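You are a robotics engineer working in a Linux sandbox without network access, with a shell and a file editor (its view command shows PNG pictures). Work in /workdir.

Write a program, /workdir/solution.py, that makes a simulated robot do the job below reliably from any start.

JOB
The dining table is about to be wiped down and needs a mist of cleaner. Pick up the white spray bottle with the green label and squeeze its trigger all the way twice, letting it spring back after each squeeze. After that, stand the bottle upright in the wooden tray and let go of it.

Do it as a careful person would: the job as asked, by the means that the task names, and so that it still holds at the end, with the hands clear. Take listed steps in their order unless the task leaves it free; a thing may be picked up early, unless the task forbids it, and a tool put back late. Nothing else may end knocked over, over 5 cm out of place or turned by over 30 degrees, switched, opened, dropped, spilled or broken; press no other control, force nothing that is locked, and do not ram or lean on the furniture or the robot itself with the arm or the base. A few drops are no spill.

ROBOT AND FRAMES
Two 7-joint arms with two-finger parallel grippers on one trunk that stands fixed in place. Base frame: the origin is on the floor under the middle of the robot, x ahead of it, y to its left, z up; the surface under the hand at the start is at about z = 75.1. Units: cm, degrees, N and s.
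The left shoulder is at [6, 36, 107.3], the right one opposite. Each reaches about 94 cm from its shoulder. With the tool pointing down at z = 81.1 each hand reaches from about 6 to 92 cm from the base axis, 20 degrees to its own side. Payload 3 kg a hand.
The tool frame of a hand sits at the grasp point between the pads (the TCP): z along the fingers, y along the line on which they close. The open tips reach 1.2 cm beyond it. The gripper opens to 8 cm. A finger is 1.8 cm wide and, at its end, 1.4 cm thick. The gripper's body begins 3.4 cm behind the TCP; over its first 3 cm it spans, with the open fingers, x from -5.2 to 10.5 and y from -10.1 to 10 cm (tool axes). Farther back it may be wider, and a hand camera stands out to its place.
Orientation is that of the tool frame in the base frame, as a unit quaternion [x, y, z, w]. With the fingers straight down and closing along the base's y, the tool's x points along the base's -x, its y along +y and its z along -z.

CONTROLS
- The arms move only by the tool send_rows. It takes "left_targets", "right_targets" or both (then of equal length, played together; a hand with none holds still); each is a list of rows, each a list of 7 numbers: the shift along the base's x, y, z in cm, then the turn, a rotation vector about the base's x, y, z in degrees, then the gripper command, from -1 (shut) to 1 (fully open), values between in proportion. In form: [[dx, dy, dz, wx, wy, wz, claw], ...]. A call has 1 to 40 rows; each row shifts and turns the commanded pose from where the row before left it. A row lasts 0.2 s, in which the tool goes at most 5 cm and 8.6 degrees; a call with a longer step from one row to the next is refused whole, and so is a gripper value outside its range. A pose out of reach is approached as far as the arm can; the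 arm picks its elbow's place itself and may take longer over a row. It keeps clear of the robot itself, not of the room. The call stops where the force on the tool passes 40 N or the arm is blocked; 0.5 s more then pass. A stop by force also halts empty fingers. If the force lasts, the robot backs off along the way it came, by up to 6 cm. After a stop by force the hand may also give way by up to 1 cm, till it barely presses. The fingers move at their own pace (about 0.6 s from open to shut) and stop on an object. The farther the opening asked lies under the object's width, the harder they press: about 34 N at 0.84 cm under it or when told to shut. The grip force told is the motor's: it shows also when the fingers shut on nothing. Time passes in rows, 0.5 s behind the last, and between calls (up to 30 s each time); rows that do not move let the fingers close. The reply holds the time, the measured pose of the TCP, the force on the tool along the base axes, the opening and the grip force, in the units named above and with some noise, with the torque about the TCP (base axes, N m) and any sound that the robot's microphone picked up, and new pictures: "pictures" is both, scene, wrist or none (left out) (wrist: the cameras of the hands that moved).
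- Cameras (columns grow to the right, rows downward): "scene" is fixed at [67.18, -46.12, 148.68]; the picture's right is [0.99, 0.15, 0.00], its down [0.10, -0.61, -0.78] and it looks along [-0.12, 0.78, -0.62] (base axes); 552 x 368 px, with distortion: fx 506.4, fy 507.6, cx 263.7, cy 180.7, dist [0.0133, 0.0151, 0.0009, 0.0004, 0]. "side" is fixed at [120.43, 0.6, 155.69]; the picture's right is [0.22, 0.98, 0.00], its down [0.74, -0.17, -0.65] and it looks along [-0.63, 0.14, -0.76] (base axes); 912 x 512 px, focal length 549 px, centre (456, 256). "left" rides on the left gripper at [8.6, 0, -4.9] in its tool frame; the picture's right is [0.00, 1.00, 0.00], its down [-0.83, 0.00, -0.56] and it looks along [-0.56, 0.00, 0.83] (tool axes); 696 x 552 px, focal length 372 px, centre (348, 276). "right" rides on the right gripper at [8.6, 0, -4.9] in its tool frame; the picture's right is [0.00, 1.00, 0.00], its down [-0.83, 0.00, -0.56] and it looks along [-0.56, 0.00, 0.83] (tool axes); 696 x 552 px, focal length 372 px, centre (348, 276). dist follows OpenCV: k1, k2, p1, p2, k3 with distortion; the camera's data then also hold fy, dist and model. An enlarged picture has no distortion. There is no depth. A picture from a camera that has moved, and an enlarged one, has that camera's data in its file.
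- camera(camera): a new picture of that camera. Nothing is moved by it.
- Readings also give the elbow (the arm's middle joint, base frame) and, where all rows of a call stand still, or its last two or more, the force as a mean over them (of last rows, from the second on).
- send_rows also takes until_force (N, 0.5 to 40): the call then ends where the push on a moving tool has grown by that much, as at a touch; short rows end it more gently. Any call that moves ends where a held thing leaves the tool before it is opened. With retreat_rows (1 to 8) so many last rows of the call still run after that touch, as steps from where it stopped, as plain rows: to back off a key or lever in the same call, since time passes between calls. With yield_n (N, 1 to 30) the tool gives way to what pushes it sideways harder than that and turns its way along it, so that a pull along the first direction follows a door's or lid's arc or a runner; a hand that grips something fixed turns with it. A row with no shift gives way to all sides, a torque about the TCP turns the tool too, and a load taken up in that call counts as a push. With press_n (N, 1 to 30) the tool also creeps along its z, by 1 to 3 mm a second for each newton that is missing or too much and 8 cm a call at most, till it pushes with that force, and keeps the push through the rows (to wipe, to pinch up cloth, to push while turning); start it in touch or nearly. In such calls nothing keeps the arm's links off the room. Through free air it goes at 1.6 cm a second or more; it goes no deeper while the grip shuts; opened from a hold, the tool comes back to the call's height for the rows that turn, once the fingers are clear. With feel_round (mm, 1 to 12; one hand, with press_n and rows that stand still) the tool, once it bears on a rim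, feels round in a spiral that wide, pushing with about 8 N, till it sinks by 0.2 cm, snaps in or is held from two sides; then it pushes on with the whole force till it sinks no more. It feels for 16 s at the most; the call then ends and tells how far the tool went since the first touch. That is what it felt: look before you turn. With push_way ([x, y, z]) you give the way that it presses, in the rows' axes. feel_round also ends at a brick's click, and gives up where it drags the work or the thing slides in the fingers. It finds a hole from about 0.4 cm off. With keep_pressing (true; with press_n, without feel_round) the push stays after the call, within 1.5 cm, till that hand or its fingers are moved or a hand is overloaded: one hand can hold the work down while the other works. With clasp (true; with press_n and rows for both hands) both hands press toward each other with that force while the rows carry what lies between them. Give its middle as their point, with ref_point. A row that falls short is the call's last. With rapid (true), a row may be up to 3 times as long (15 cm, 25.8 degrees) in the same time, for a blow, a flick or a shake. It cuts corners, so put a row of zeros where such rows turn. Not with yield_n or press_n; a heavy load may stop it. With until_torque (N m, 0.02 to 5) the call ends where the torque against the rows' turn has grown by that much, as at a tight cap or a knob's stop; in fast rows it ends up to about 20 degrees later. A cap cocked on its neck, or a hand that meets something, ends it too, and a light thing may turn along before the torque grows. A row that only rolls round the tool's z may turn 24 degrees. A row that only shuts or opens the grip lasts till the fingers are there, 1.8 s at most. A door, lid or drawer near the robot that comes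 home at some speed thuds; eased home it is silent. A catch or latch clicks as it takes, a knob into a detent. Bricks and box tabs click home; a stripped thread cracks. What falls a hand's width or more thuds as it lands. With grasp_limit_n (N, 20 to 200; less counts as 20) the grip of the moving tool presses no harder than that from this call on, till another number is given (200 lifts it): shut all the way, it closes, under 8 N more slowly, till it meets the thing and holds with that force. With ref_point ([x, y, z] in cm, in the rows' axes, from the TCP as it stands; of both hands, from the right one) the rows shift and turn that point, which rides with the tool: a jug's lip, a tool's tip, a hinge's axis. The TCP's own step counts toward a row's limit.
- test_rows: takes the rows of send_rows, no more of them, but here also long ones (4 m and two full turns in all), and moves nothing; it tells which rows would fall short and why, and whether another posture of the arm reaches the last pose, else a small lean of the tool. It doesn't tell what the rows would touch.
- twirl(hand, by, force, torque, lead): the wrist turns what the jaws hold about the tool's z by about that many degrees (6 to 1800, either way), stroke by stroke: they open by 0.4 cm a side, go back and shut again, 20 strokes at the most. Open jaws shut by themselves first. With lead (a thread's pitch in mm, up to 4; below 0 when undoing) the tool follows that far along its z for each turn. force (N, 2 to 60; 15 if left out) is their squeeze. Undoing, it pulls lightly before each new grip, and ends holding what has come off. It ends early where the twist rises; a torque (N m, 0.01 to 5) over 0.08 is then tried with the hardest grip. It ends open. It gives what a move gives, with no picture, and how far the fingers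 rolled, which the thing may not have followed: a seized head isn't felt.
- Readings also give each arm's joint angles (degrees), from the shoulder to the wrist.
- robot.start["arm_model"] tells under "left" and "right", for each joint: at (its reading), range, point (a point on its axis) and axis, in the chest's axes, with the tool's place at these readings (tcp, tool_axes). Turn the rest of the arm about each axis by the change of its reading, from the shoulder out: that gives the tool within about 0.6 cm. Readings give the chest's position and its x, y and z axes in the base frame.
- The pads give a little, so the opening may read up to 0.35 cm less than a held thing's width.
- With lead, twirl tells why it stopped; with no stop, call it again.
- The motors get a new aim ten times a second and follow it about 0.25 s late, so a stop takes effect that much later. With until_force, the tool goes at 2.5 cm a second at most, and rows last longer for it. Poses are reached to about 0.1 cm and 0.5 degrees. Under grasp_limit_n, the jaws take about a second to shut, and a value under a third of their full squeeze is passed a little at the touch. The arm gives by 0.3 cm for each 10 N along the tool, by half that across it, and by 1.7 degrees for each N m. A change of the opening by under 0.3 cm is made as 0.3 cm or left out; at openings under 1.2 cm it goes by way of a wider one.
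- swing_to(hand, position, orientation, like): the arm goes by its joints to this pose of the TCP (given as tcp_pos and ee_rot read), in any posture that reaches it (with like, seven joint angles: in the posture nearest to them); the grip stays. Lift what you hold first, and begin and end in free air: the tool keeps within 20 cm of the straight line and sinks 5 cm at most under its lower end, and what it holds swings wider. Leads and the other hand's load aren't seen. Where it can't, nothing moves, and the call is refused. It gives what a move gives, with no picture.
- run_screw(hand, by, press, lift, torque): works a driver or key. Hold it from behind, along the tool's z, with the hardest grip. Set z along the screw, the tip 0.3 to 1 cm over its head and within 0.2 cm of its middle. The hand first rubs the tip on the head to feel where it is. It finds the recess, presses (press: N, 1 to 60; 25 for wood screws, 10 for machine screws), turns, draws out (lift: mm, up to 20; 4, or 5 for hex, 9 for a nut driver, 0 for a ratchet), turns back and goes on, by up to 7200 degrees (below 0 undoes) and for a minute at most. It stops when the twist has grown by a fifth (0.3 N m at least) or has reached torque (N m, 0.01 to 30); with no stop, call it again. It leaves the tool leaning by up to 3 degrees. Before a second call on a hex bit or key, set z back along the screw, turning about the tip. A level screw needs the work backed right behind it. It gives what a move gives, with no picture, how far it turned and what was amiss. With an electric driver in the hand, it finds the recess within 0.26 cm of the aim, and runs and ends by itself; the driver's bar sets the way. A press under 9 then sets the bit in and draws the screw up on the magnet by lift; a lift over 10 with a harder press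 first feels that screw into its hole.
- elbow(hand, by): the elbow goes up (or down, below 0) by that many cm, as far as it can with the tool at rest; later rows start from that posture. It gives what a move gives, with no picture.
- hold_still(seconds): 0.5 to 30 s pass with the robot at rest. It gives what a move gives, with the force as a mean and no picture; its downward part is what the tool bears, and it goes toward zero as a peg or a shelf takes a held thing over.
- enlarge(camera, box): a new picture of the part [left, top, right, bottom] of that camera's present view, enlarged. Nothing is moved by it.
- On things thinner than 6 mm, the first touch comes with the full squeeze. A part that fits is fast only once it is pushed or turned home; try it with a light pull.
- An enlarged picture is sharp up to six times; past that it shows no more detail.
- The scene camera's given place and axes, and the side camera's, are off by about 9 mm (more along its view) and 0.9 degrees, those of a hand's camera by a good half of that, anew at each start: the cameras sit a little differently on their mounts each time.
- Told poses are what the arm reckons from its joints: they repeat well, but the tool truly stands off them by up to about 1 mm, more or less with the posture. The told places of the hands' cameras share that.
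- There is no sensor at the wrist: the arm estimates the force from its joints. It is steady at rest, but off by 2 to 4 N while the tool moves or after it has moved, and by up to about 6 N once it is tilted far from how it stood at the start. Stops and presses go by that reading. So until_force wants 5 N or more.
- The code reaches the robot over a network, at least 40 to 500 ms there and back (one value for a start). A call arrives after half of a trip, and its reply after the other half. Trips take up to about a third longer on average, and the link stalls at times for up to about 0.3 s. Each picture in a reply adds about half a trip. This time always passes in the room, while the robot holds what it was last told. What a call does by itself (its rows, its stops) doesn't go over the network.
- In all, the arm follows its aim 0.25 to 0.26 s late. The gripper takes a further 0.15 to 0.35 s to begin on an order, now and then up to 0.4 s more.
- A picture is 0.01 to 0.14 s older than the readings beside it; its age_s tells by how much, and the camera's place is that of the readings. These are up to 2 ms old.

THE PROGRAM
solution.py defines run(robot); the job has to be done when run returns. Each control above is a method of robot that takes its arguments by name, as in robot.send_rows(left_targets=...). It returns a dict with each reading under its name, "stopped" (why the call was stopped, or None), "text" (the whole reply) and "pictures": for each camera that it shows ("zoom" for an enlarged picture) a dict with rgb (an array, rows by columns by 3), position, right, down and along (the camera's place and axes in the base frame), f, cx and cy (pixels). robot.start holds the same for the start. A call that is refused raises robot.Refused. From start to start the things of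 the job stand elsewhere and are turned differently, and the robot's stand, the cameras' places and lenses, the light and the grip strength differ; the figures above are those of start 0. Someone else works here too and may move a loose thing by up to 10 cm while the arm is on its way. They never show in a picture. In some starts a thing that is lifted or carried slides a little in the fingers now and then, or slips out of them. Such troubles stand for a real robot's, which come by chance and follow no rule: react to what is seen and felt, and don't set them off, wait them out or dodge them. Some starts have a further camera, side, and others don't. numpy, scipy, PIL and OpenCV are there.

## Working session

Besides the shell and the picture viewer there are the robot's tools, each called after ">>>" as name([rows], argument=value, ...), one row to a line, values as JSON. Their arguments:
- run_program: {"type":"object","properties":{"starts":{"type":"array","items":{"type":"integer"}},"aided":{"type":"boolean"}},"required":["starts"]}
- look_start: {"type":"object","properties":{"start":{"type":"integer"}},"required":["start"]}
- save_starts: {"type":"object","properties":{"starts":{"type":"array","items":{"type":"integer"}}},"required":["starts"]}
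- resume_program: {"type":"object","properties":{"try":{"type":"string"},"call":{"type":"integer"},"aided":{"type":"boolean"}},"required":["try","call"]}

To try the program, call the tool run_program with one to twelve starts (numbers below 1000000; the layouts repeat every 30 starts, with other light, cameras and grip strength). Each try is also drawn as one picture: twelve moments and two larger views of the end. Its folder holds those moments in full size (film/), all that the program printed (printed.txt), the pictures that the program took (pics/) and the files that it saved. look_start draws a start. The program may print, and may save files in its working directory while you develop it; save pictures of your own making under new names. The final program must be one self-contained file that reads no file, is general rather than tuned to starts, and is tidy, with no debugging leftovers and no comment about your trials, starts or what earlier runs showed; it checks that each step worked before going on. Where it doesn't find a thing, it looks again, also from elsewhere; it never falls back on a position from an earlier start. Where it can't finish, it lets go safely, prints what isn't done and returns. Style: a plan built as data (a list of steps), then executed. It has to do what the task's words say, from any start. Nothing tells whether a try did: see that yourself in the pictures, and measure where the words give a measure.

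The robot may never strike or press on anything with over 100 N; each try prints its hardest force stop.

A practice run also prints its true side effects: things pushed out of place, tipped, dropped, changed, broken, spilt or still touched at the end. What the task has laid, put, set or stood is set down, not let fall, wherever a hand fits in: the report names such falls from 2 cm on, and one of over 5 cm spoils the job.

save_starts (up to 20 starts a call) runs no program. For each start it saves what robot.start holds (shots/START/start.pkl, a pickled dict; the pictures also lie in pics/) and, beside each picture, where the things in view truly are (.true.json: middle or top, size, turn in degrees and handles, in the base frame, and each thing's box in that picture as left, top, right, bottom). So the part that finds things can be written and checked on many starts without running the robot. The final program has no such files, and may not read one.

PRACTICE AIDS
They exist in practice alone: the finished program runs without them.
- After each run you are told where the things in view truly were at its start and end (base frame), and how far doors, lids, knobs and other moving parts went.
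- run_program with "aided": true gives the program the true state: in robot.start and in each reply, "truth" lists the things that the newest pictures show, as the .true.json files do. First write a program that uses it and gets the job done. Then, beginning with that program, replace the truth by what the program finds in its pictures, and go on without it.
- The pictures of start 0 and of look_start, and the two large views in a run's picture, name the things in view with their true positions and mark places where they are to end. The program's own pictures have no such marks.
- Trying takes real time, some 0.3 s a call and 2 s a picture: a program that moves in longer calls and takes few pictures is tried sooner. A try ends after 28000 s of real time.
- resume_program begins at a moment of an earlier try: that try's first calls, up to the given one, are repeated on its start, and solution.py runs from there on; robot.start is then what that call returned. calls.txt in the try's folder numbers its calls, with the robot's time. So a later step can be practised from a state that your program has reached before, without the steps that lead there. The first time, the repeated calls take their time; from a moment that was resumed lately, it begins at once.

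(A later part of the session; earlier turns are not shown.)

>>> run_program(starts=[0,1,8,34,7,10,12,45], aided=true)

```text
start 0: the program crashed; ended at 19 s after 10 calls; force stops 0; side effects: none; picture: runs/013_start0/film.png
truly, at the start (base frame, cm): spray bottle middle [56.7, 2.0, 88.6], turned 80.0 degrees; spray bottle trigger middle [56.0, -1.7, 97.6], turned to -0.0 degrees (shut 0.0, open 20.0); wooden tray middle [78.5, 28.9, 78.2], turned 90.0 degrees
truly, at the end (base frame, cm): spray bottle middle [56.7, 2.0, 88.6], turned 80.0 degrees; spray bottle trigger middle [56.0, -1.7, 97.6], turned to -0.0 degrees (shut 0.0, open 20.0); wooden tray middle [78.5, 28.9, 78.2], turned 90.0 degrees
truly, parts that move: spray bottle trigger turns from 0 (shut) to 20 (open) degrees: -0 at the start, -0 to -0 on the way, -0 at the end
A
Traceback (most recent call last):
  File "solution.py", line 1216, in run
    _run(_Spy(robot))
    ~~~~^^^^^^^^^^^^^
  File "solution.py", line 1260, in _run
    _run0(robot)
    ~~~~~^^^^^^^
  File "solution.py", line 1137, in run
    plan = job.next_plan()
  File "solution.py", line 1101, in next_plan
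    return self.plan()
           ~~~~~~~~~^^
  File "solution.py", line 808, in plan
    grip = self.direct_grip(to_spray)
  File "solution.py", line 842, in direct_grip
    places.append(self.spray_place(grip, self.bottle.foot))
                  ~~~~~~~~~~~~~~~~^^^^^^^^^^^^^^^^^^^^^^^^
  File "solution.py", line 766, in spray_place
    if grip.reaches(bottle.foot, heading) and in_reach(OTHER[grip.hand], pinch_pose(bottle, OTHER[grip.hand])):
                                                                         ^^^^^^^^^^
NameError: name 'pinch_pose' is not defined

start 1: the program crashed; ended at 18 s after 10 calls; force stops 0; side effects: none; picture: runs/013_start1/film.png
truly, at the start (base frame, cm): spray bottle middle [47.6, -21.2, 88.6], turned -175.0 degrees; spray bottle trigger middle [51.3, -20.9, 97.6], turned to -0.0 degrees (shut 0.0, open 20.0); wooden tray middle [65.6, 15.7, 78.2], turned 2.0 degrees; dirty fork middle [52.0, -48.0, 76.2], turned -8.0 degrees; used plate middle [53.5, -62.0, 76.1], turned -90.0 degrees
truly, at the end (base frame, cm): spray bottle middle [47.6, -21.2, 88.6], turned -175.0 degrees; spray bottle trigger middle [51.3, -20.9, 97.6], turned to -0.0 degrees (shut 0.0, open 20.0); wooden tray middle [65.6, 15.7, 78.2], turned 2.0 degrees
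truly, parts that move: spray bottle trigger turns from 0 (shut) to 20 (open) degrees: -0 at the start, -0 to -0 on the way, -0 at the end
D
Traceback (most recent call last):
  File "solution.py", line 1216, in run
    _run(_Spy(robot))
    ~~~~^^^^^^^^^^^^^
  File "solution.py", line 1260, in _run
    _run0(robot)
    ~~~~~^^^^^^^
  File "solution.py", line 1137, in run
    plan = job.next_plan()
  File "solution.py", line 1101, in next_plan
    return self.plan()
           ~~~~~~~~~^^
  File "solution.py", line 808, in plan
    grip = self.direct_grip(to_spray)
  File "solution.py", line 842, in direct_grip
    places.append(self.spray_place(grip, self.bottle.foot))
                  ~~~~~~~~~~~~~~~~^^^^^^^^^^^^^^^^^^^^^^^^
  File "solution.py", line 766, in spray_place
    if grip.reaches(bottle.foot, heading) and in_reach(OTHER[grip.hand], pinch_pose(bottle, OTHER[grip.hand])):
                                                                         ^^^^^^^^^^
NameError: name 'pinch_pose' is not defined

start 8: the program crashed; ended at 21 s after 10 calls; force stops 0; side effects: none; picture: runs/013_start8/film.png
truly, at the start (base frame, cm): spray bottle middle [61.3, -13.2, 88.6], turned 175.0 degrees; spray bottle trigger middle [65.0, -13.6, 97.6], turned to -0.0 degrees (shut 0.0, open 20.0); wooden tray middle [60.6, 36.2, 78.2], turned 101.0 degrees
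truly, at the end (base frame, cm): spray bottle middle [61.3, -13.2, 88.6], turned 175.0 degrees; spray bottle trigger middle [65.0, -13.6, 97.6], turned to -0.0 degrees (shut 0.0, open 20.0); wooden tray middle [60.6, 36.2, 78.2], turned 101.0 degrees
truly, parts that move: spray bottle trigger turns from 0 (shut) to 20 (open) degrees: -0 at the start, -0 to -0 on the way, -0 at the end
C
Traceback (most recent call last):
  File "solution.py", line 1216, in run
    _run(_Spy(robot))
    ~~~~^^^^^^^^^^^^^
  File "solution.py", line 1260, in _run
    _run0(robot)
    ~~~~~^^^^^^^
  File "solution.py", line 1137, in run
    plan = job.next_plan()
  File "solution.py", line 1101, in next_plan
    return self.plan()
           ~~~~~~~~~^^
  File "solution.py", line 808, in plan
    grip = self.direct_grip(to_spray)
  File "solution.py", line 842, in direct_grip
    places.append(self.spray_place(grip, self.bottle.foot))
                  ~~~~~~~~~~~~~~~~^^^^^^^^^^^^^^^^^^^^^^^^
  File "solution.py", line 766, in spray_place
    if grip.reaches(bottle.foot, heading) and in_reach(OTHER[grip.hand], pinch_pose(bottle, OTHER[grip.hand])):
                                                                         ^^^^^^^^^^
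NameError: name 'pinch_pose' is not defined

start 34: the program crashed; ended at 18 s after 10 calls; force stops 0; side effects: none; picture: runs/013_start34/film.png
truly, at the start (base frame, cm): spray bottle middle [49.6, -15.4, 88.6], turned -15.0 degrees; spray bottle trigger middle [46.0, -14.5, 97.6], turned to -0.0 degrees (shut 0.0, open 20.0); wooden tray middle [78.4, 30.0, 78.2], turned -96.0 degrees
truly, at the end (base frame, cm): spray bottle middle [49.6, -15.4, 88.6], turned -15.0 degrees; spray bottle trigger middle [46.0, -14.5, 97.6], turned to -0.0 degrees (shut 0.0, open 20.0); wooden tray middle [78.4, 30.0, 78.2], turned -96.0 degrees
truly, parts that move: spray bottle trigger turns from 0 (shut) to 20 (open) degrees: -0 at the start, -0 to -0 on the way, -0 at the end
B
Traceback (most recent call last):
  File "solution.py", line 1216, in run
    _run(_Spy(robot))
    ~~~~^^^^^^^^^^^^^
  File "solution.py", line 1260, in _run
    _run0(robot)
    ~~~~~^^^^^^^
  File "solution.py", line 1137, in run
    plan = job.next_plan()
  File "solution.py", line 1101, in next_plan
    return self.plan()
           ~~~~~~~~~^^
  File "solution.py", line 808, in plan
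    grip = self.direct_grip(to_spray)
  File "solution.py", line 842, in direct_grip
    places.append(self.spray_place(grip, self.bottle.foot))
                  ~~~~~~~~~~~~~~~~^^^^^^^^^^^^^^^^^^^^^^^^
  File "solution.py", line 766, in spray_place
    if grip.reaches(bottle.foot, heading) and in_reach(OTHER[grip.hand], pinch_pose(bottle, OTHER[grip.hand])):
                                                                         ^^^^^^^^^^
NameError: name 'pinch_pose' is not defined

start 7: the program crashed; ended at 151 s after 58 calls; force stops 0; side effects: none; picture: runs/013_start7/film.png
truly, at the start (base frame, cm): spray bottle middle [72.8, -0.6, 88.6], turned 128.0 degrees; spray bottle trigger middle [75.0, -3.5, 97.6], turned to -0.0 degrees (shut 0.0, open 20.0); wooden tray middle [65.8, 29.5, 78.2], turned -16.0 degrees
truly, at the end (base frame, cm): spray bottle middle [73.3, -1.2, 88.6], turned 149.0 degrees; spray bottle trigger middle [76.4, -3.1, 97.6], turned to -0.0 degrees (shut 0.0, open 20.0); wooden tray middle [65.8, 29.5, 78.2], turned -16.0 degrees
truly, parts that move: spray bottle trigger turns from 0 (shut) to 20 (open) degrees: -0 at the start, -0 to -0 on the way, -0 at the end
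E
Setback: the bottle isn't between the fingers
Setback: the bottle isn't between the fingers
Setback: the bottle isn't between the fingers
Setback: the bottle isn't between the fingers
Traceback (most recent call last):
  File "solution.py", line 1216, in run
    _run(_Spy(robot))
    ~~~~^^^^^^^^^^^^^
  File "solution.py", line 1260, in _run
    _run0(robot)
    ~~~~~^^^^^^^
  File "solution.py", line 1137, in run
    plan = job.next_plan()
  File "solution.py", line 1101, in next_plan
    return self.plan()
           ~~~~~~~~~^^
  File "solution.py", line 808, in plan
    grip = self.direct_grip(to_spray)
  File "solution.py", line 842, in direct_grip
    places.append(self.spray_place(grip, self.bottle.foot))
                  ~~~~~~~~~~~~~~~~^^^^^^^^^^^^^^^^^^^^^^^^
  File "solution.py", line 766, in spray_place
    if grip.reaches(bottle.foot, heading) and in_reach(OTHER[grip.hand], pinch_pose(bottle, OTHER[grip.hand])):
                                                                         ^^^^^^^^^^
NameError: name 'pinch_pose' is not defined

start 10: the program crashed; ended at 17 s after 10 calls; force stops 0; side effects: none; picture: runs/013_start10/film.png
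truly, at the start (base frame, cm): spray bottle middle [53.3, -9.4, 88.6], turned -35.0 degrees; spray bottle trigger middle [50.3, -7.3, 97.6], turned to -0.0 degrees (shut 0.0, open 20.0); wooden tray middle [63.3, 15.7, 78.2], turned -178.0 degrees
truly, at the end (base frame, cm): spray bottle middle [53.3, -9.4, 88.6], turned -35.0 degrees; spray bottle trigger middle [50.3, -7.3, 97.6], turned to -0.0 degrees (shut 0.0, open 20.0); wooden tray middle [63.3, 15.7, 78.2], turned -178.0 degrees
truly, parts that move: spray bottle trigger turns from 0 (shut) to 20 (open) degrees: -0 at the start, -0 to -0 on the way, -0 at the end
F
Traceback (most recent call last):
  File "solution.py", line 1216, in run
    _run(_Spy(robot))
    ~~~~^^^^^^^^^^^^^
  File "solution.py", line 1260, in _run
    _run0(robot)
    ~~~~~^^^^^^^
  File "solution.py", line 1137, in run
    plan = job.next_plan()
  File "solution.py", line 1101, in next_plan
    return self.plan()
           ~~~~~~~~~^^
  File "solution.py", line 808, in plan
    grip = self.direct_grip(to_spray)
  File "solution.py", line 842, in direct_grip
    places.append(self.spray_place(grip, self.bottle.foot))
                  ~~~~~~~~~~~~~~~~^^^^^^^^^^^^^^^^^^^^^^^^
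  File "solution.py", line 766, in spray_place
    if grip.reaches(bottle.foot, heading) and in_reach(OTHER[grip.hand], pinch_pose(bottle, OTHER[grip.hand])):
                                                                         ^^^^^^^^^^
NameError: name 'pinch_pose' is not defined

start 12: the program crashed; ended at 17 s after 10 calls; force stops 0; side effects: none; picture: runs/013_start12/film.png
truly, at the start (base frame, cm): spray bottle middle [54.3, -13.8, 88.6], turned -128.0 degrees; spray bottle trigger middle [56.5, -10.9, 97.6], turned to -0.0 degrees (shut 0.0, open 20.0); wooden tray middle [68.1, 26.0, 78.2], turned -90.0 degrees
truly, at the end (base frame, cm): spray bottle middle [54.3, -13.8, 88.6], turned -128.0 degrees; spray bottle trigger middle [56.5, -10.9, 97.6], turned to -0.0 degrees (shut 0.0, open 20.0); wooden tray middle [68.1, 26.0, 78.2], turned -90.0 degrees
truly, parts that move: spray bottle trigger turns from 0 (shut) to 20 (open) degrees: -0 at the start, -0 to -0 on the way, -0 at the end
G
Traceback (most recent call last):
  File "solution.py", line 1216, in run
    _run(_Spy(robot))
    ~~~~^^^^^^^^^^^^^
  File "solution.py", line 1260, in _run
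    _run0(robot)
    ~~~~~^^^^^^^
  File "solution.py", line 1137, in run
    plan = job.next_plan()
  File "solution.py", line 1101, in next_plan
    return self.plan()
           ~~~~~~~~~^^
  File "solution.py", line 808, in plan
    grip = self.direct_grip(to_spray)
  File "solution.py", line 842, in direct_grip
    places.append(self.spray_place(grip, self.bottle.foot))
                  ~~~~~~~~~~~~~~~~^^^^^^^^^^^^^^^^^^^^^^^^
  File "solution.py", line 766, in spray_place
    if grip.reaches(bottle.foot, heading) and in_reach(OTHER[grip.hand], pinch_pose(bottle, OTHER[grip.hand])):
                                                                         ^^^^^^^^^^
NameError: name 'pinch_pose' is not defined

start 45: the program crashed; ended at 16 s after 10 calls; force stops 0; side effects: none; picture: runs/013_start45/film.png
truly, at the start (base frame, cm): spray bottle middle [63.6, -14.9, 88.6], turned -71.0 degrees; spray bottle trigger middle [62.4, -11.4, 97.6], turned to -0.0 degrees (shut 0.0, open 20.0); wooden tray middle [58.5, 30.8, 78.2], turned -62.0 degrees
truly, at the end (base frame, cm): spray bottle middle [63.6, -14.9, 88.6], turned -71.0 degrees; spray bottle trigger middle [62.4, -11.4, 97.6], turned to -0.0 degrees (shut 0.0, open 20.0); wooden tray middle [58.5, 30.8, 78.2], turned -62.0 degrees
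truly, parts that move: spray bottle trigger turns from 0 (shut) to 20 (open) degrees: -0 at the start, -0 to -0 on the way, -0 at the end
H
Traceback (most recent call last):
  File "solution.py", line 1216, in run
    _run(_Spy(robot))
    ~~~~^^^^^^^^^^^^^
  File "solution.py", line 1260, in _run
    _run0(robot)
    ~~~~~^^^^^^^
  File "solution.py", line 1137, in run
    plan = job.next_plan()
  File "solution.py", line 1101, in next_plan
    return self.plan()
           ~~~~~~~~~^^
  File "solution.py", line 808, in plan
    grip = self.direct_grip(to_spray)
  File "solution.py", line 842, in direct_grip
    places.append(self.spray_place(grip, self.bottle.foot))
                  ~~~~~~~~~~~~~~~~^^^^^^^^^^^^^^^^^^^^^^^^
  File "solution.py", line 766, in spray_place
    if grip.reaches(bottle.foot, heading) and in_reach(OTHER[grip.hand], pinch_pose(bottle, OTHER[grip.hand])):
                                                                         ^^^^^^^^^^
NameError: name 'pinch_pose' is not defined
```

```bash
cd /workdir; wc -l src/*.py; cat src/d_job.py
```

```text
  181 src/a_view.py
  234 src/b_bottle.py
  208 src/c_arms.py
  519 src/d_job.py
   73 src/z_dev.py
   23 src/z_drop.py
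   42 src/z_scn.py
 1280 total
from c_arms import *
# ---------------------------------------------------------------- the job

SQUEEZES = 2
MOST_PLANS = 14
LOW_LIFT, SPRAY_LIFT, RIM_CLEARANCE = 3.7, 5.5, 2.8  # how high the bottle's foot is held
RIM_LIFT = TRAY_HANDLE + RIM_CLEARANCE
STANDOFF = 7.5
PINCH_AT = np.array([1.45, 0, 21.2])  # midway between the trigger's face and the collar's back
PINCH_FOLLOW = 0.5  # how far that middle moves as the trigger comes in
PINCHED_GAP = (4.6, 5.42)  # from the collar's back to the trigger at its end stop

# Poses of the left and the right hand from which they look the table over.
LOOKOUTS = [
    ((62, 29, 126, 60, -34), (62, -21, 126, -60, -34)),
    ((62, 42, 124, -70, -5), (62, -38, 124, 70, -5)),
    ((56, 32, 132, -10, -15), (56, -14, 132, 10, -15)),
    ((68, 24, 128, -20, 10), (68, -20, 128, 0, 5)),
    ((42, 18, 136, 0, -20), (42, -30, 136, 0, -20)),
    ((58, 6, 130, -30, -10), (56, -44, 130, -10, -10)),
]
SURVEYS = 3


class Job:
    """What is known about the table, and the steps of which plans are made."""

    def __init__(self, robot):
        self.arms = Arms(robot)
        self.table_z = self.edge_x = self.clutter = None
        self.bottle = self.tray = None
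        self.taker = None  # the hand that is at the bottle to take it
        self.grip = None  # set once that hand has shut
        self.squeezes = 0
        self.stood = False  # whether the bottle was set down, and not lost, when last in hand
        self.postures = {}
        self.tried = []  # the kinds of grip used so far

    # ---- looking

    def views_from(self, lookout):
        ways = {hand: [np.array(pose, float)] for hand, pose in zip(SIDE, lookout)}
        self.arms.play({hand: self.arms.rows(hand, way, TRAVEL) for hand, way in ways.items()})
        return [self.arms.look(hand) for hand in SIDE]

    def survey(self):
        """Calibrates the hand cameras and maps what lies on the table; returns the pairs of views."""
        pairs = []
        for lookout in LOOKOUTS:
            pairs.append(self.views_from(lookout))
            views = sum(pairs, [])
            result = calibrate(views) if len(pairs) >= SURVEYS else None
            if result:
                break
        else:
            raise Setback("the table top can't be made out")
        self.arms.mounts, self.table_z, self.edge_x = result
        grid = plane_grid(self.table_z, 1.0)
        seen = sum(view.sample(view.clear, grid) for view in views)
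        bright = sum(view.sample(view.clear * (view.rgb[..., 1] > 85), grid) for view in views)
        covered = ((seen >= 2) & (bright >= 0.8 * seen)).astype(np.uint8)
        self.clutter = grid[cv2.morphologyEx(covered, cv2.MORPH_OPEN, np.ones((3, 3), np.uint8)) > 0]
        return pairs

    def look_around(self):
        """Finds the tray and the bottle, going from lookout to lookout till both are seen."""
        first = self.table_z is None
        pairs = self.survey()[::-1] if first else []
        further = LOOKOUTS[SURVEYS - 1:] + LOOKOUTS[:SURVEYS - 1]
        self.bottle = self.tray = None
        for views in itertools.chain(pairs, map(self.views_from, further)):
            self.tray = self.tray or find_tray(views, self.table_z)
            self.bottle = self.tray and find_bottle(views, self.tray)
            if self.bottle:
                break
        else:
            raise Setback("the spray bottle isn't in sight" if self.tray else "the tray isn't in sight")
        if first:
            apart = np.linalg.norm(self.clutter - self.bottle.foot, axis=1) > 10
            self.clutter = self.clutter[apart & (self.tray.distance(self.clutter) > 4)]

    def watch_tray(self, views):
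        """Takes note if these views show the tray to have been moved."""
        tray = find_tray(views, self.table_z)
        if tray and self.tray.distance(tray.outline()).max() > 2.5:
            self.tray = tray

    def measure_hang(self):
        """The bottle as the free hand sees it hanging; the grip is corrected for any sliding."""
        view = self.arms.look(OTHER[self.grip.hand])
        pose = self.arms.pose(self.grip.hand)
        bottle = self.grip.bottle(pose).fitted([view], (0.6, 0, 0.6, 0, 4, 0))
        if not bottle.shows_in(view, 0.2):
            raise Setback("the trigger isn't where it should hang")
        hold = pose_of((pose[:3] - bottle.foot) @ bottle.axes, bottle.axes.T @ tool_axes(pose), self.grip.twist)
        slide = hold[2] - self.grip.at[2]
        self.grip = replace(self.grip, at=hold[:3], lean=hold[4])
        if slide > 1.2 or not bottle.upright:
            raise Setback("the bottle has slid too far in the fingers")
        return bottle

    def trigger_pull(self):
        """By how many degrees the trigger is drawn in, as the pinching hand's camera sees it."""
        view = self.arms.look(OTHER[self.grip.hand])
        bottle = self.held()
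        return max(range(-8, 30, 2), key=lambda pull: replace(bottle, pull=pull).score([view]))

    # ---- choosing places

    def raised(self, point, lift):
        return np.append(point[:2], self.table_z + lift)

    def clutter_room(self, spots):
        return np.linalg.norm(spots[:, None, :2] - self.clutter[:, :2], axis=2).min(1, initial=99)

    def safe_spot(self, point):
        """The nearest spot, in the tray or on the table, where the bottle can stand whichever way it faces."""
        spots = self.raised(point, 0) + box(range(-15, 16), range(-15, 16), [0])
        room = np.minimum(np.abs(self.tray.distance(spots) + TRAY_WALL / 2) - TRAY_WALL / 2, self.clutter_room(spots))
        lack = np.maximum(6.2 - np.minimum(room, spots[:, 0] - self.edge_x), 0)
        return self.tray.ground(spots[np.argmin(np.linalg.norm((spots - point)[:, :2], axis=1) + 20 * lack)])

    def free_spots(self, start):
        """Spots of bare table with their costs, which favour short ways well in from the edge."""
        spots = box(range(46, 90, 2), range(-24, 26, 2), [self.table_z])
        room = np.minimum(self.tray.distance(spots), self.clutter_room(spots))
        inward = spots[:, 0] - self.edge_x
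        way = np.linalg.norm(spots - start, axis=1) + np.linalg.norm(spots - self.tray.middle, axis=1)
        costs = np.maximum(26 - inward, 0) + 0.5 * np.maximum(11 - room, 0) + 0.15 * way
        return [(costs[i], spots[i]) for i in np.argsort(costs) if room[i] > 7.5 and inward[i] > 5]

    def spray_place(self, grip, start):
        """(cost, spot, heading) for spraying over bare table where both hands get at the bottle, or None."""
        places = []
        for (cost, spot), heading in itertools.product(self.free_spots(start), (0, -15, 15, -30, 30)):
            jet = spot + np.outer((15, 30, 45), turn("z", heading)[:, 0])
            places.append((cost + 0.05 * abs(heading) + 0.5 * max(10 - self.tray.distance(jet).min(), 0), spot, heading))
        for cost, spot, heading in sorted(places, key=lambda place: place[0]):
            bottle = Bottle.standing(self.raised(spot, RIM_LIFT), heading)
            if grip.reaches(bottle.foot, heading) and in_reach(OTHER[grip.hand], pinch_pose(bottle, OTHER[grip.hand])):
                return cost, spot, heading
        return None

    def tray_place(self, grip, start, start_heading):
        """(cost, spot, heading) for standing the bottle well clear of the tray's walls, or None."""
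        places = []
        for offset in box(range(-16, 17, 2), range(-10, 11, 2), [TRAY_FLOOR]):
            spot = self.tray.middle + turn("z", self.tray.heading) @ offset
            for swing in (0, -30, 30, -60, 60):
                room = self.tray.wall_room(spot, start_heading + swing)
                if room > 3:
                    cost = 1.5 * max(8 - room, 0) + 0.1 * np.linalg.norm(spot - start) + 0.03 * abs(swing)
                    places.append((cost + 0.12 * np.linalg.norm(offset), spot, start_heading + swing))
        places.sort(key=lambda place: place[0])
        return next((place for place in places if grip.reaches(self.raised(place[1], RIM_LIFT), place[2])), None)

    def relay_place(self, grip, start, start_heading):
        """(cost, spot, heading) for standing the bottle where the hand nearest the tray can take it, or None."""
        taker = head_grip(min(SIDE, key=lambda hand: np.linalg.norm(shoulder(hand) - self.tray.middle)), 0, 0)
        for (cost, spot), swing in itertools.product(self.free_spots(start), (0, -30, 30, -60, 60)):
            foot, heading = self.raised(spot, RIM_LIFT + 1), start_heading + swing
            if grip.reaches(foot, heading) and taker.reaches(foot, heading):
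                return cost, spot, heading
        return None

    # ---- planning

    def finished(self):
        return (self.squeezes >= SQUEEZES and self.stood and self.bottle is not None and self.bottle.upright
                and self.tray.distance(self.bottle.point(FOOTPRINT)).max() < 0)

    def plan(self):
        """The steps to take next, as a list of (step, *arguments)."""
        if not self.bottle.upright:
            grip, swing = self.raising_grip()
            if grip:
                return [(self.grasp, grip), (self.stand_up, swing), (self.set_down,)]
            return [(self.draw_near, *self.drawing_stroke())]
        to_spray = SQUEEZES - self.squeezes
        spraying = [(self.aim,), (self.reach_for_trigger,), *[(self.squeeze,), (self.release_trigger,)] * to_spray,
                    (self.leave_trigger,)] if to_spray else []
        grip = self.direct_grip(to_spray)
        if grip:
            return [(self.grasp, grip), (self.lift,), *spraying, (self.carry_to_tray,), (self.set_down,)]
        return [(self.grasp, self.relay_grip()), (self.lift,), (self.carry_to_other_hand,), (self.set_down,)]

    def overhead(self, pose, height=33):
        """This pose, raised if need be so that the hand passes over the bottle."""
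        return shifted(pose, UP * max(self.table_z + height + abs(pose[4]) / 9 - pose[2], 0))

    def approach(self, grip):
        """The way to the bottle: over it, in front of it, at it."""
        grasp = grip.pose_on(self.bottle)
        before = backed(grasp, STANDOFF)
        return [self.overhead(before) if self.bottle.upright else self.overhead(before, 16), before, grasp]

    def nearest_hands(self):
        return sorted(SIDE, key=lambda hand: np.linalg.norm(shoulder(hand) - self.bottle.foot))

    def can_take(self, grip):
        way = self.approach(grip)
        return all(in_reach(grip.hand, pose) for pose in (*way, shifted(way[-1], LOW_LIFT * UP)))

    def distrust(self, grip):
        """A cost that makes the plan turn to other grips once this one has failed twice."""
        return 20 * (self.tried.count(grip.kind) // 2)

    def direct_grip(self, to_spray):
        """The best grip that serves from here to the tray, or None."""
        routes = []
        for grip in itertools.starmap(head_grip, itertools.product(SIDE, (0, 180), (0, 15, -15))):
            places = [(0.15 * abs(grip.lean) + grip.twist / 90, self.bottle.foot, self.bottle.heading)]
            if not self.can_take(grip):
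                continue
            if to_spray:
                places.append(self.spray_place(grip, self.bottle.foot))
            if places[-1]:
                places.append(self.tray_place(grip, *places[-1][1:]))
            if places[-1]:
                way = self.approach(grip) + [grip.pose(self.raised(spot, RIM_LIFT), to) for _, spot, to in places[1:]]
                swing = np.abs(np.diff([pose[3] for pose in way])).sum()
                routes.append((sum(place[0] for place in places) + 0.02 * swing + self.distrust(grip), grip, way))
        routes.sort(key=lambda route: route[0])
        return next((grip for _, grip, way in routes if self.arms.can_follow(grip.hand, way)), None)

    def relay_grip(self):
        """Any grip with which the bottle can be brought nearer."""
        grips = [head_grip(hand, twist, lean) for lean in (0, 15, -15, 30, -30) for hand in SIDE for twist in (0, 180)]
        grips += [neck_grip(hand, side + slant, 82) for slant in (0, 15, -15) for hand in SIDE for side in (90, -90)]
        for grip in sorted(filter(self.can_take, grips), key=self.distrust):
            place = self.relay_place(grip, self.bottle.foot, self.bottle.heading)
            if place and self.arms.can_follow(grip.hand, self.approach(grip) + [grip.pose(*place[1:])]):
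                return grip
        raise Setback("the spray bottle is out of reach")

    def raising_way(self, grip, grasp, swing):
        """Poses that tip the lying bottle up on its foot, and turn it by swing while it is half way up."""
        lying = grip.bottle(grasp)
        start = np.append(lying.foot[:2], lying.point(BELLY)[:, 2].min())
        goal = self.safe_spot(lying.point((0, 0, 5.5))) + 0.5 * UP
        way = []
        for share in np.linspace(0, 1, 17)[1:]:
            raised, turned, moved = (np.interp(share, (0, 0.25, 0.75, 1), course)
                                     for course in ((0, 0.4, 0.65, 1), (0, 0, 1, 1), (0, 0.8, 1, 1)))
            pose = np.array([0, 0, 0, grasp[3] + turned * swing, grasp[4] + raised * (grip.lean - grasp[4])])
            bottle = grip.bottle(pose)
            sole = np.append(bottle.foot[:2], bottle.point(BELLY)[:, 2].min())
            way.append(shifted(pose, start + moved * (goal - start) - sole))
        return way

    def raising_grip(self):
        """(grip, swing) with which a hand can take the fallen bottle and stand it up, or no grip."""
        grips = [fallen_grip(hand, self.bottle, flipped) for flipped in (False, True) for hand in self.nearest_hands()]
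        routes = []
        for grip, swing in itertools.product(filter(self.can_take, grips), range(-180, 181, 30)):
            way = self.approach(grip)
            way += self.raising_way(grip, way[-1], swing)
            way += [backed(way[-1], STANDOFF), self.overhead(backed(way[-1], STANDOFF))]
            crowding = max(25 - self.clutter_room(np.array(way)).min(), 0)
            routes.append((0.1 * abs(swing) + crowding + 15 * (grip.lean < 0) + self.distrust(grip), grip, swing, way))
        routes.sort(key=lambda route: route[0])
        return next(((grip, swing) for _, grip, swing, way in routes if self.arms.can_follow(grip.hand, way)), (None, 0))

    def drawing_stroke(self):
        """(hand, pose, shift) for sliding a fallen bottle nearer with the fingertips on its belly."""
        top = self.bottle.point(BELLY)[:, 2].max()
        for length, along, hand, lean in itertools.product((16, 10, 5), (6, 3), self.nearest_hands(), (0, 20, 40)):
            touch = np.append(self.bottle.point((0, 0, along))[:2], top)
            pose = np.array([*touch, bearing(touch - shoulder(hand)), lean])
            for slant in (0, 30, -30):
                shift = -length * turn("z", pose[3] + slant)[:, 0]
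                sound = np.linalg.norm((self.safe_spot(touch + shift) - touch - shift)[:2]) < 1.5
                if sound and self.tray.distance(touch) * self.tray.distance(touch + shift) > 0 and self.arms.can_follow(
                        hand, [shifted(pose, 8 * UP), shifted(pose, -UP), shifted(pose, shift)]):
                    return hand, pose, shift
        raise Setback("the bottle has fallen over, out of reach")

    # ---- holding and carrying

    def held(self):
        """Where the held bottle is; a setback if it has left the fingers."""
        if not self.holding():
            raise Setback("the bottle isn't in the fingers")
        return self.grip.bottle(self.arms.pose(self.grip.hand))

    def holding(self):
        return self.grip is not None and 1.7 < self.arms.gap(self.grip.hand) < 3.6

    def look_closely(self, hand):
        """Checks the bottle's place from over it, and follows if it has been moved a little."""
        view = self.arms.look(hand)
        bottle = self.bottle.refound([view])
        shift = bottle.point(COLLAR) - self.bottle.point(COLLAR)
        swing = np.degrees(Rotation.from_matrix(bottle.axes @ self.bottle.axes.T).magnitude())
        if not bottle.shows_in(view, 0.45) or np.linalg.norm(shift) > 2.5 or swing > 20:
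            raise Setback("the bottle is no longer where it was seen")
        if np.linalg.norm(shift) > 1.4 or abs(shift @ self.arms.frame(hand)[1][:, 1]) > 0.7 or swing > 6:
            self.bottle = bottle

    def grasp(self, grip):
        hand = grip.hand
        self.tried.append(grip.kind)
        over, before, _ = self.approach(grip)
        self.arms.move(hand, [over])
        self.taker = hand
        if not self.arms.is_at(hand, before):
            self.arms.move(hand, [before], CARRY, until_force=12)
        self.look_closely(hand)
        _, before, grasp = self.approach(grip)
        self.arms.opening[hand] = grip.opening
        self.arms.move(hand, [backed(before, -2.5)], CARRY)
        self.close_in(hand, grasp)
        view = self.arms.look(hand)
        if not self.bottle.shows_in(view, 0):
            raise Setback("the bottle isn't between the fingers")
        self.watch_tray([view, self.arms.look(OTHER[hand])])
        self.arms.set_fingers(hand, SHUT)
        self.grip, self.stood = grip, False
        self.held()

    def close_in(self, hand, pose):
        """Brings open fingers round the bottle, and stops if they meet anything."""
        for _ in range(2):
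            if not self.arms.feel(hand, pose, 8) and self.arms.is_at(hand, pose):
                return
        raise Setback(f"the {hand} hand was stopped short of the bottle")

    def lift(self):
        hand = self.grip.hand
        self.arms.move(hand, [shifted(self.arms.pose(hand), LOW_LIFT * UP)], CARRY)
        self.held()

    def carry(self, place, lift):
        """Carries the bottle upright and close over the surface, higher only where the tray's wall is in the way."""
        if place is None:
            raise Setback("no place for the bottle is in reach of this grip")
        hand, (_, spot, heading) = self.grip.hand, place
        way = np.linspace(self.arms.pose(hand), self.grip.pose(spot + lift * UP, heading), 40)
        passing = [self.grip.bottle(pose) for pose in way]
        rooms = [self.tray.wall_room(bottle.foot, bottle.heading) for bottle in passing]
        heights = np.array([self.tray.wall_top(bottle.foot) + RIM_CLEARANCE if room < min(2.0, rooms[0] - 0.2)
                            else self.tray.ground(bottle.foot)[2] + LOW_LIFT for bottle, room in zip(passing, rooms)])
        for end in (0, -1):
            heights[end] = max(heights[end], passing[end].foot[2])
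        apart = np.linalg.norm(way[:, None, :2] - way[:, :2], axis=2)
        way[:, 2] = (heights - 1.5 * apart).max(1) + self.grip.at[2]
        self.arms.move(hand, way, CARRY)
        self.held()

    def aim(self):
        self.carry(self.spray_place(self.grip, self.held().foot), SPRAY_LIFT)

    def carry_to_other_hand(self):
        self.carry(self.relay_place(self.grip, self.held().foot, self.held().heading), LOW_LIFT)

    def carry_to_tray(self):
        for _ in range(4):
            bottle = self.held()
            self.watch_tray([self.arms.look(hand) for hand in SIDE])
            if self.tray.distance(bottle.point(FOOTPRINT)).max() < -TRAY_WALL - 1.5:
                return
            self.carry(self.tray_place(self.grip, bottle.foot, bottle.heading), LOW_LIFT)
        raise Setback("the bottle isn't over the tray")

    def lower(self, hand, height):
        """Lowers the hand till the surface, about this far under the bottle, takes its weight; tells whether it does."""
        goal = shifted(self.arms.pose(hand), -height * UP)
        self.arms.head_for(hand, [shifted(goal, min(height, 2.5) * UP)], CARRY, 2)
        hanging = self.arms.load(hand)
        for _ in range(5):
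            self.arms.feel(hand, shifted(goal, -1.5 * UP), 7)
            self.arms.head_for(hand, [shifted(self.arms.pose(hand), -0.3 * UP)], CREEP, 2)
            if self.arms.load(hand) < hanging - 5.5 or self.arms.gap(hand) < 1.7:
                return True
        return False

    def set_down(self):
        hand, foot = self.grip.hand, self.held().foot
        stands = self.lower(hand, foot[2] - self.tray.ground(foot)[2])
        self.bottle = self.held()
        if not stands:
            raise Setback("the bottle was not felt to touch down")
        self.stood = True
        self.let_go()

    def let_go(self):
        """Opens the fingers and takes the hand off the bottle, straight back and then up."""
        hand = self.taker
        if self.grip:
            self.arms.set_fingers(hand, self.grip.opening)
        self.taker = self.grip = None
        clear = backed(self.arms.pose(hand), STANDOFF)
        self.arms.head_for(hand, [clear, self.overhead(clear)], CARRY)
        self.arms.opening[hand] = OPEN

    def draw_near(self, hand, pose, shift):
        self.arms.opening[hand] = 2.0
        self.arms.move(hand, [shifted(pose, 8 * UP), shifted(pose, 3 * UP)])
        self.taker = hand
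        if not self.arms.feel(hand, shifted(pose, -2 * UP), 7):
            raise Setback("the fallen bottle was not felt")
        self.arms.play({hand: self.arms.rest(hand, 4) + self.arms.rows(hand, [shifted(self.arms.pose(hand), shift)], SLIDE)},
                       press_n=15, push_way=[0, 0, -1])
        self.let_go()

    def stand_up(self, swing):
        hand = self.grip.hand
        self.arms.move(hand, self.raising_way(self.grip, self.arms.pose(hand), swing), CARRY)
        self.held()

    # ---- the trigger

    def reach_for_trigger(self):
        """Puts the free hand's open fingers before the trigger and behind the collar."""
        hand = OTHER[self.grip.hand]
        pinch = pinch_pose(self.held(), hand)
        self.arms.move(hand, [shifted(backed(pinch, 17), 3 * UP), backed(pinch, STANDOFF)])
        self.held()
        pinch = pinch_pose(self.measure_hang(), hand)
        self.arms.move(hand, [backed(pinch, 3.5)], CARRY)
        self.held()
        self.close_in(hand, pinch)

    def squeeze(self):
        """Pinches the trigger to its end stop, with the other finger against the collar."""
        hand = OTHER[self.grip.hand]
        pinch = self.arms.pose(hand)
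        follow = -PINCH_FOLLOW * self.held().axes[:, 0]
        self.arms.opening[hand] = SHUT
        for share in (1.0, 1.6):
            self.arms.head_for(hand, [shifted(pinch, share * follow)], CARRY, 2)
            if self.arms.gap(hand) < PINCHED_GAP[1]:
                break
        if not PINCHED_GAP[0] < self.arms.gap(hand) < PINCHED_GAP[1]:
            raise Setback("the trigger did not come in all the way")
        self.squeezes += 1
        self.held()
        self.trigger_pull()  # DEV

    def release_trigger(self):
        hand = OTHER[self.grip.hand]
        self.arms.opening[hand] = OPEN
        for _ in range(2):
            self.arms.head_for(hand, [pinch_pose(self.held(), hand)], CARRY, 2)
            if self.arms.gap(hand) > OPEN - 0.5 and self.trigger_pull() < 10:
                return
        raise Setback("the trigger was not seen to spring back")

    def retreat(self, hand):
        return [backed(self.arms.pose(hand), 13), ready_pose(hand)]

    def leave_trigger(self):
        hand = OTHER[self.grip.hand]
        self.arms.move(hand, self.retreat(hand))
        self.held()

    # ---- between plans

    def stand_ready(self):
        """Brings both hands to their ready poses, and an arm that has wound up back to its first posture there."""
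        self.arms.play({hand: self.arms.rows(hand, [ready_pose(hand)], TRAVEL) for hand in SIDE})
        for hand in SIDE:
            first = self.postures.setdefault(hand, self.arms.joints(hand))
            if np.abs(self.arms.joints(hand) - first).max() > 45:
                self.arms.swing(hand, ready_pose(hand), first)

    def next_plan(self):
        """Looks the table over and plans; the plan is empty if the job is done or can't be taken further."""
        for _ in range(2):
            try:
                self.look_around()
                if self.finished():
                    break
                self.stand_ready()
                return self.plan()
            except Setback as setback:
                print("Setback:", setback)
        return []

    def make_safe(self):
        """Stands the bottle down if a hand still has it, and takes both hands clear."""
        if self.grip:
            helper = OTHER[self.grip.hand]
            if self.arms.opening[helper] == SHUT and not self.holding():
                self.lower(helper, self.arms.pose(helper)[2] - PINCH_AT[2] - self.table_z)
            self.arms.set_fingers(helper, OPEN)
            if self.arms.pose(helper)[4] > 45:
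                self.arms.head_for(helper, self.retreat(helper), TRAVEL)
        if self.holding():
            hand, bottle = self.grip.hand, self.held()
            self.watch_tray([self.arms.look(side) for side in SIDE])
            spot = self.tray.ground(bottle.foot)
            if bottle.foot[2] > spot[2] + 2 and self.tray.wall_room(bottle.foot, bottle.heading) < 0.5:
                spot = self.safe_spot(bottle.foot)
                self.arms.head_for(hand, [shifted(self.arms.pose(hand), (spot - bottle.foot) * (1, 1, 0))], CARRY)
            self.lower(hand, bottle.foot[2] - spot[2])
        if self.taker:
            self.let_go()

    def report(self):
        if self.finished():
            return "Done: the trigger was squeezed twice and the bottle stands in the tray."
        left = [f"{SQUEEZES - self.squeezes} of {SQUEEZES} squeezes"] if self.squeezes < SQUEEZES else []
        return "Not done: " + " and ".join(left + ["standing the bottle in the tray."])


def run(robot):
    job = Job(robot)
    for _ in range(MOST_PLANS):
        try:
            plan = job.next_plan()
            if not plan:
                break
            for step, *arguments in plan:
                step(*arguments)
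        except (Setback, robot.Refused) as setback:
            print("Setback:", setback)
            job.make_safe()
    print(job.report())
```

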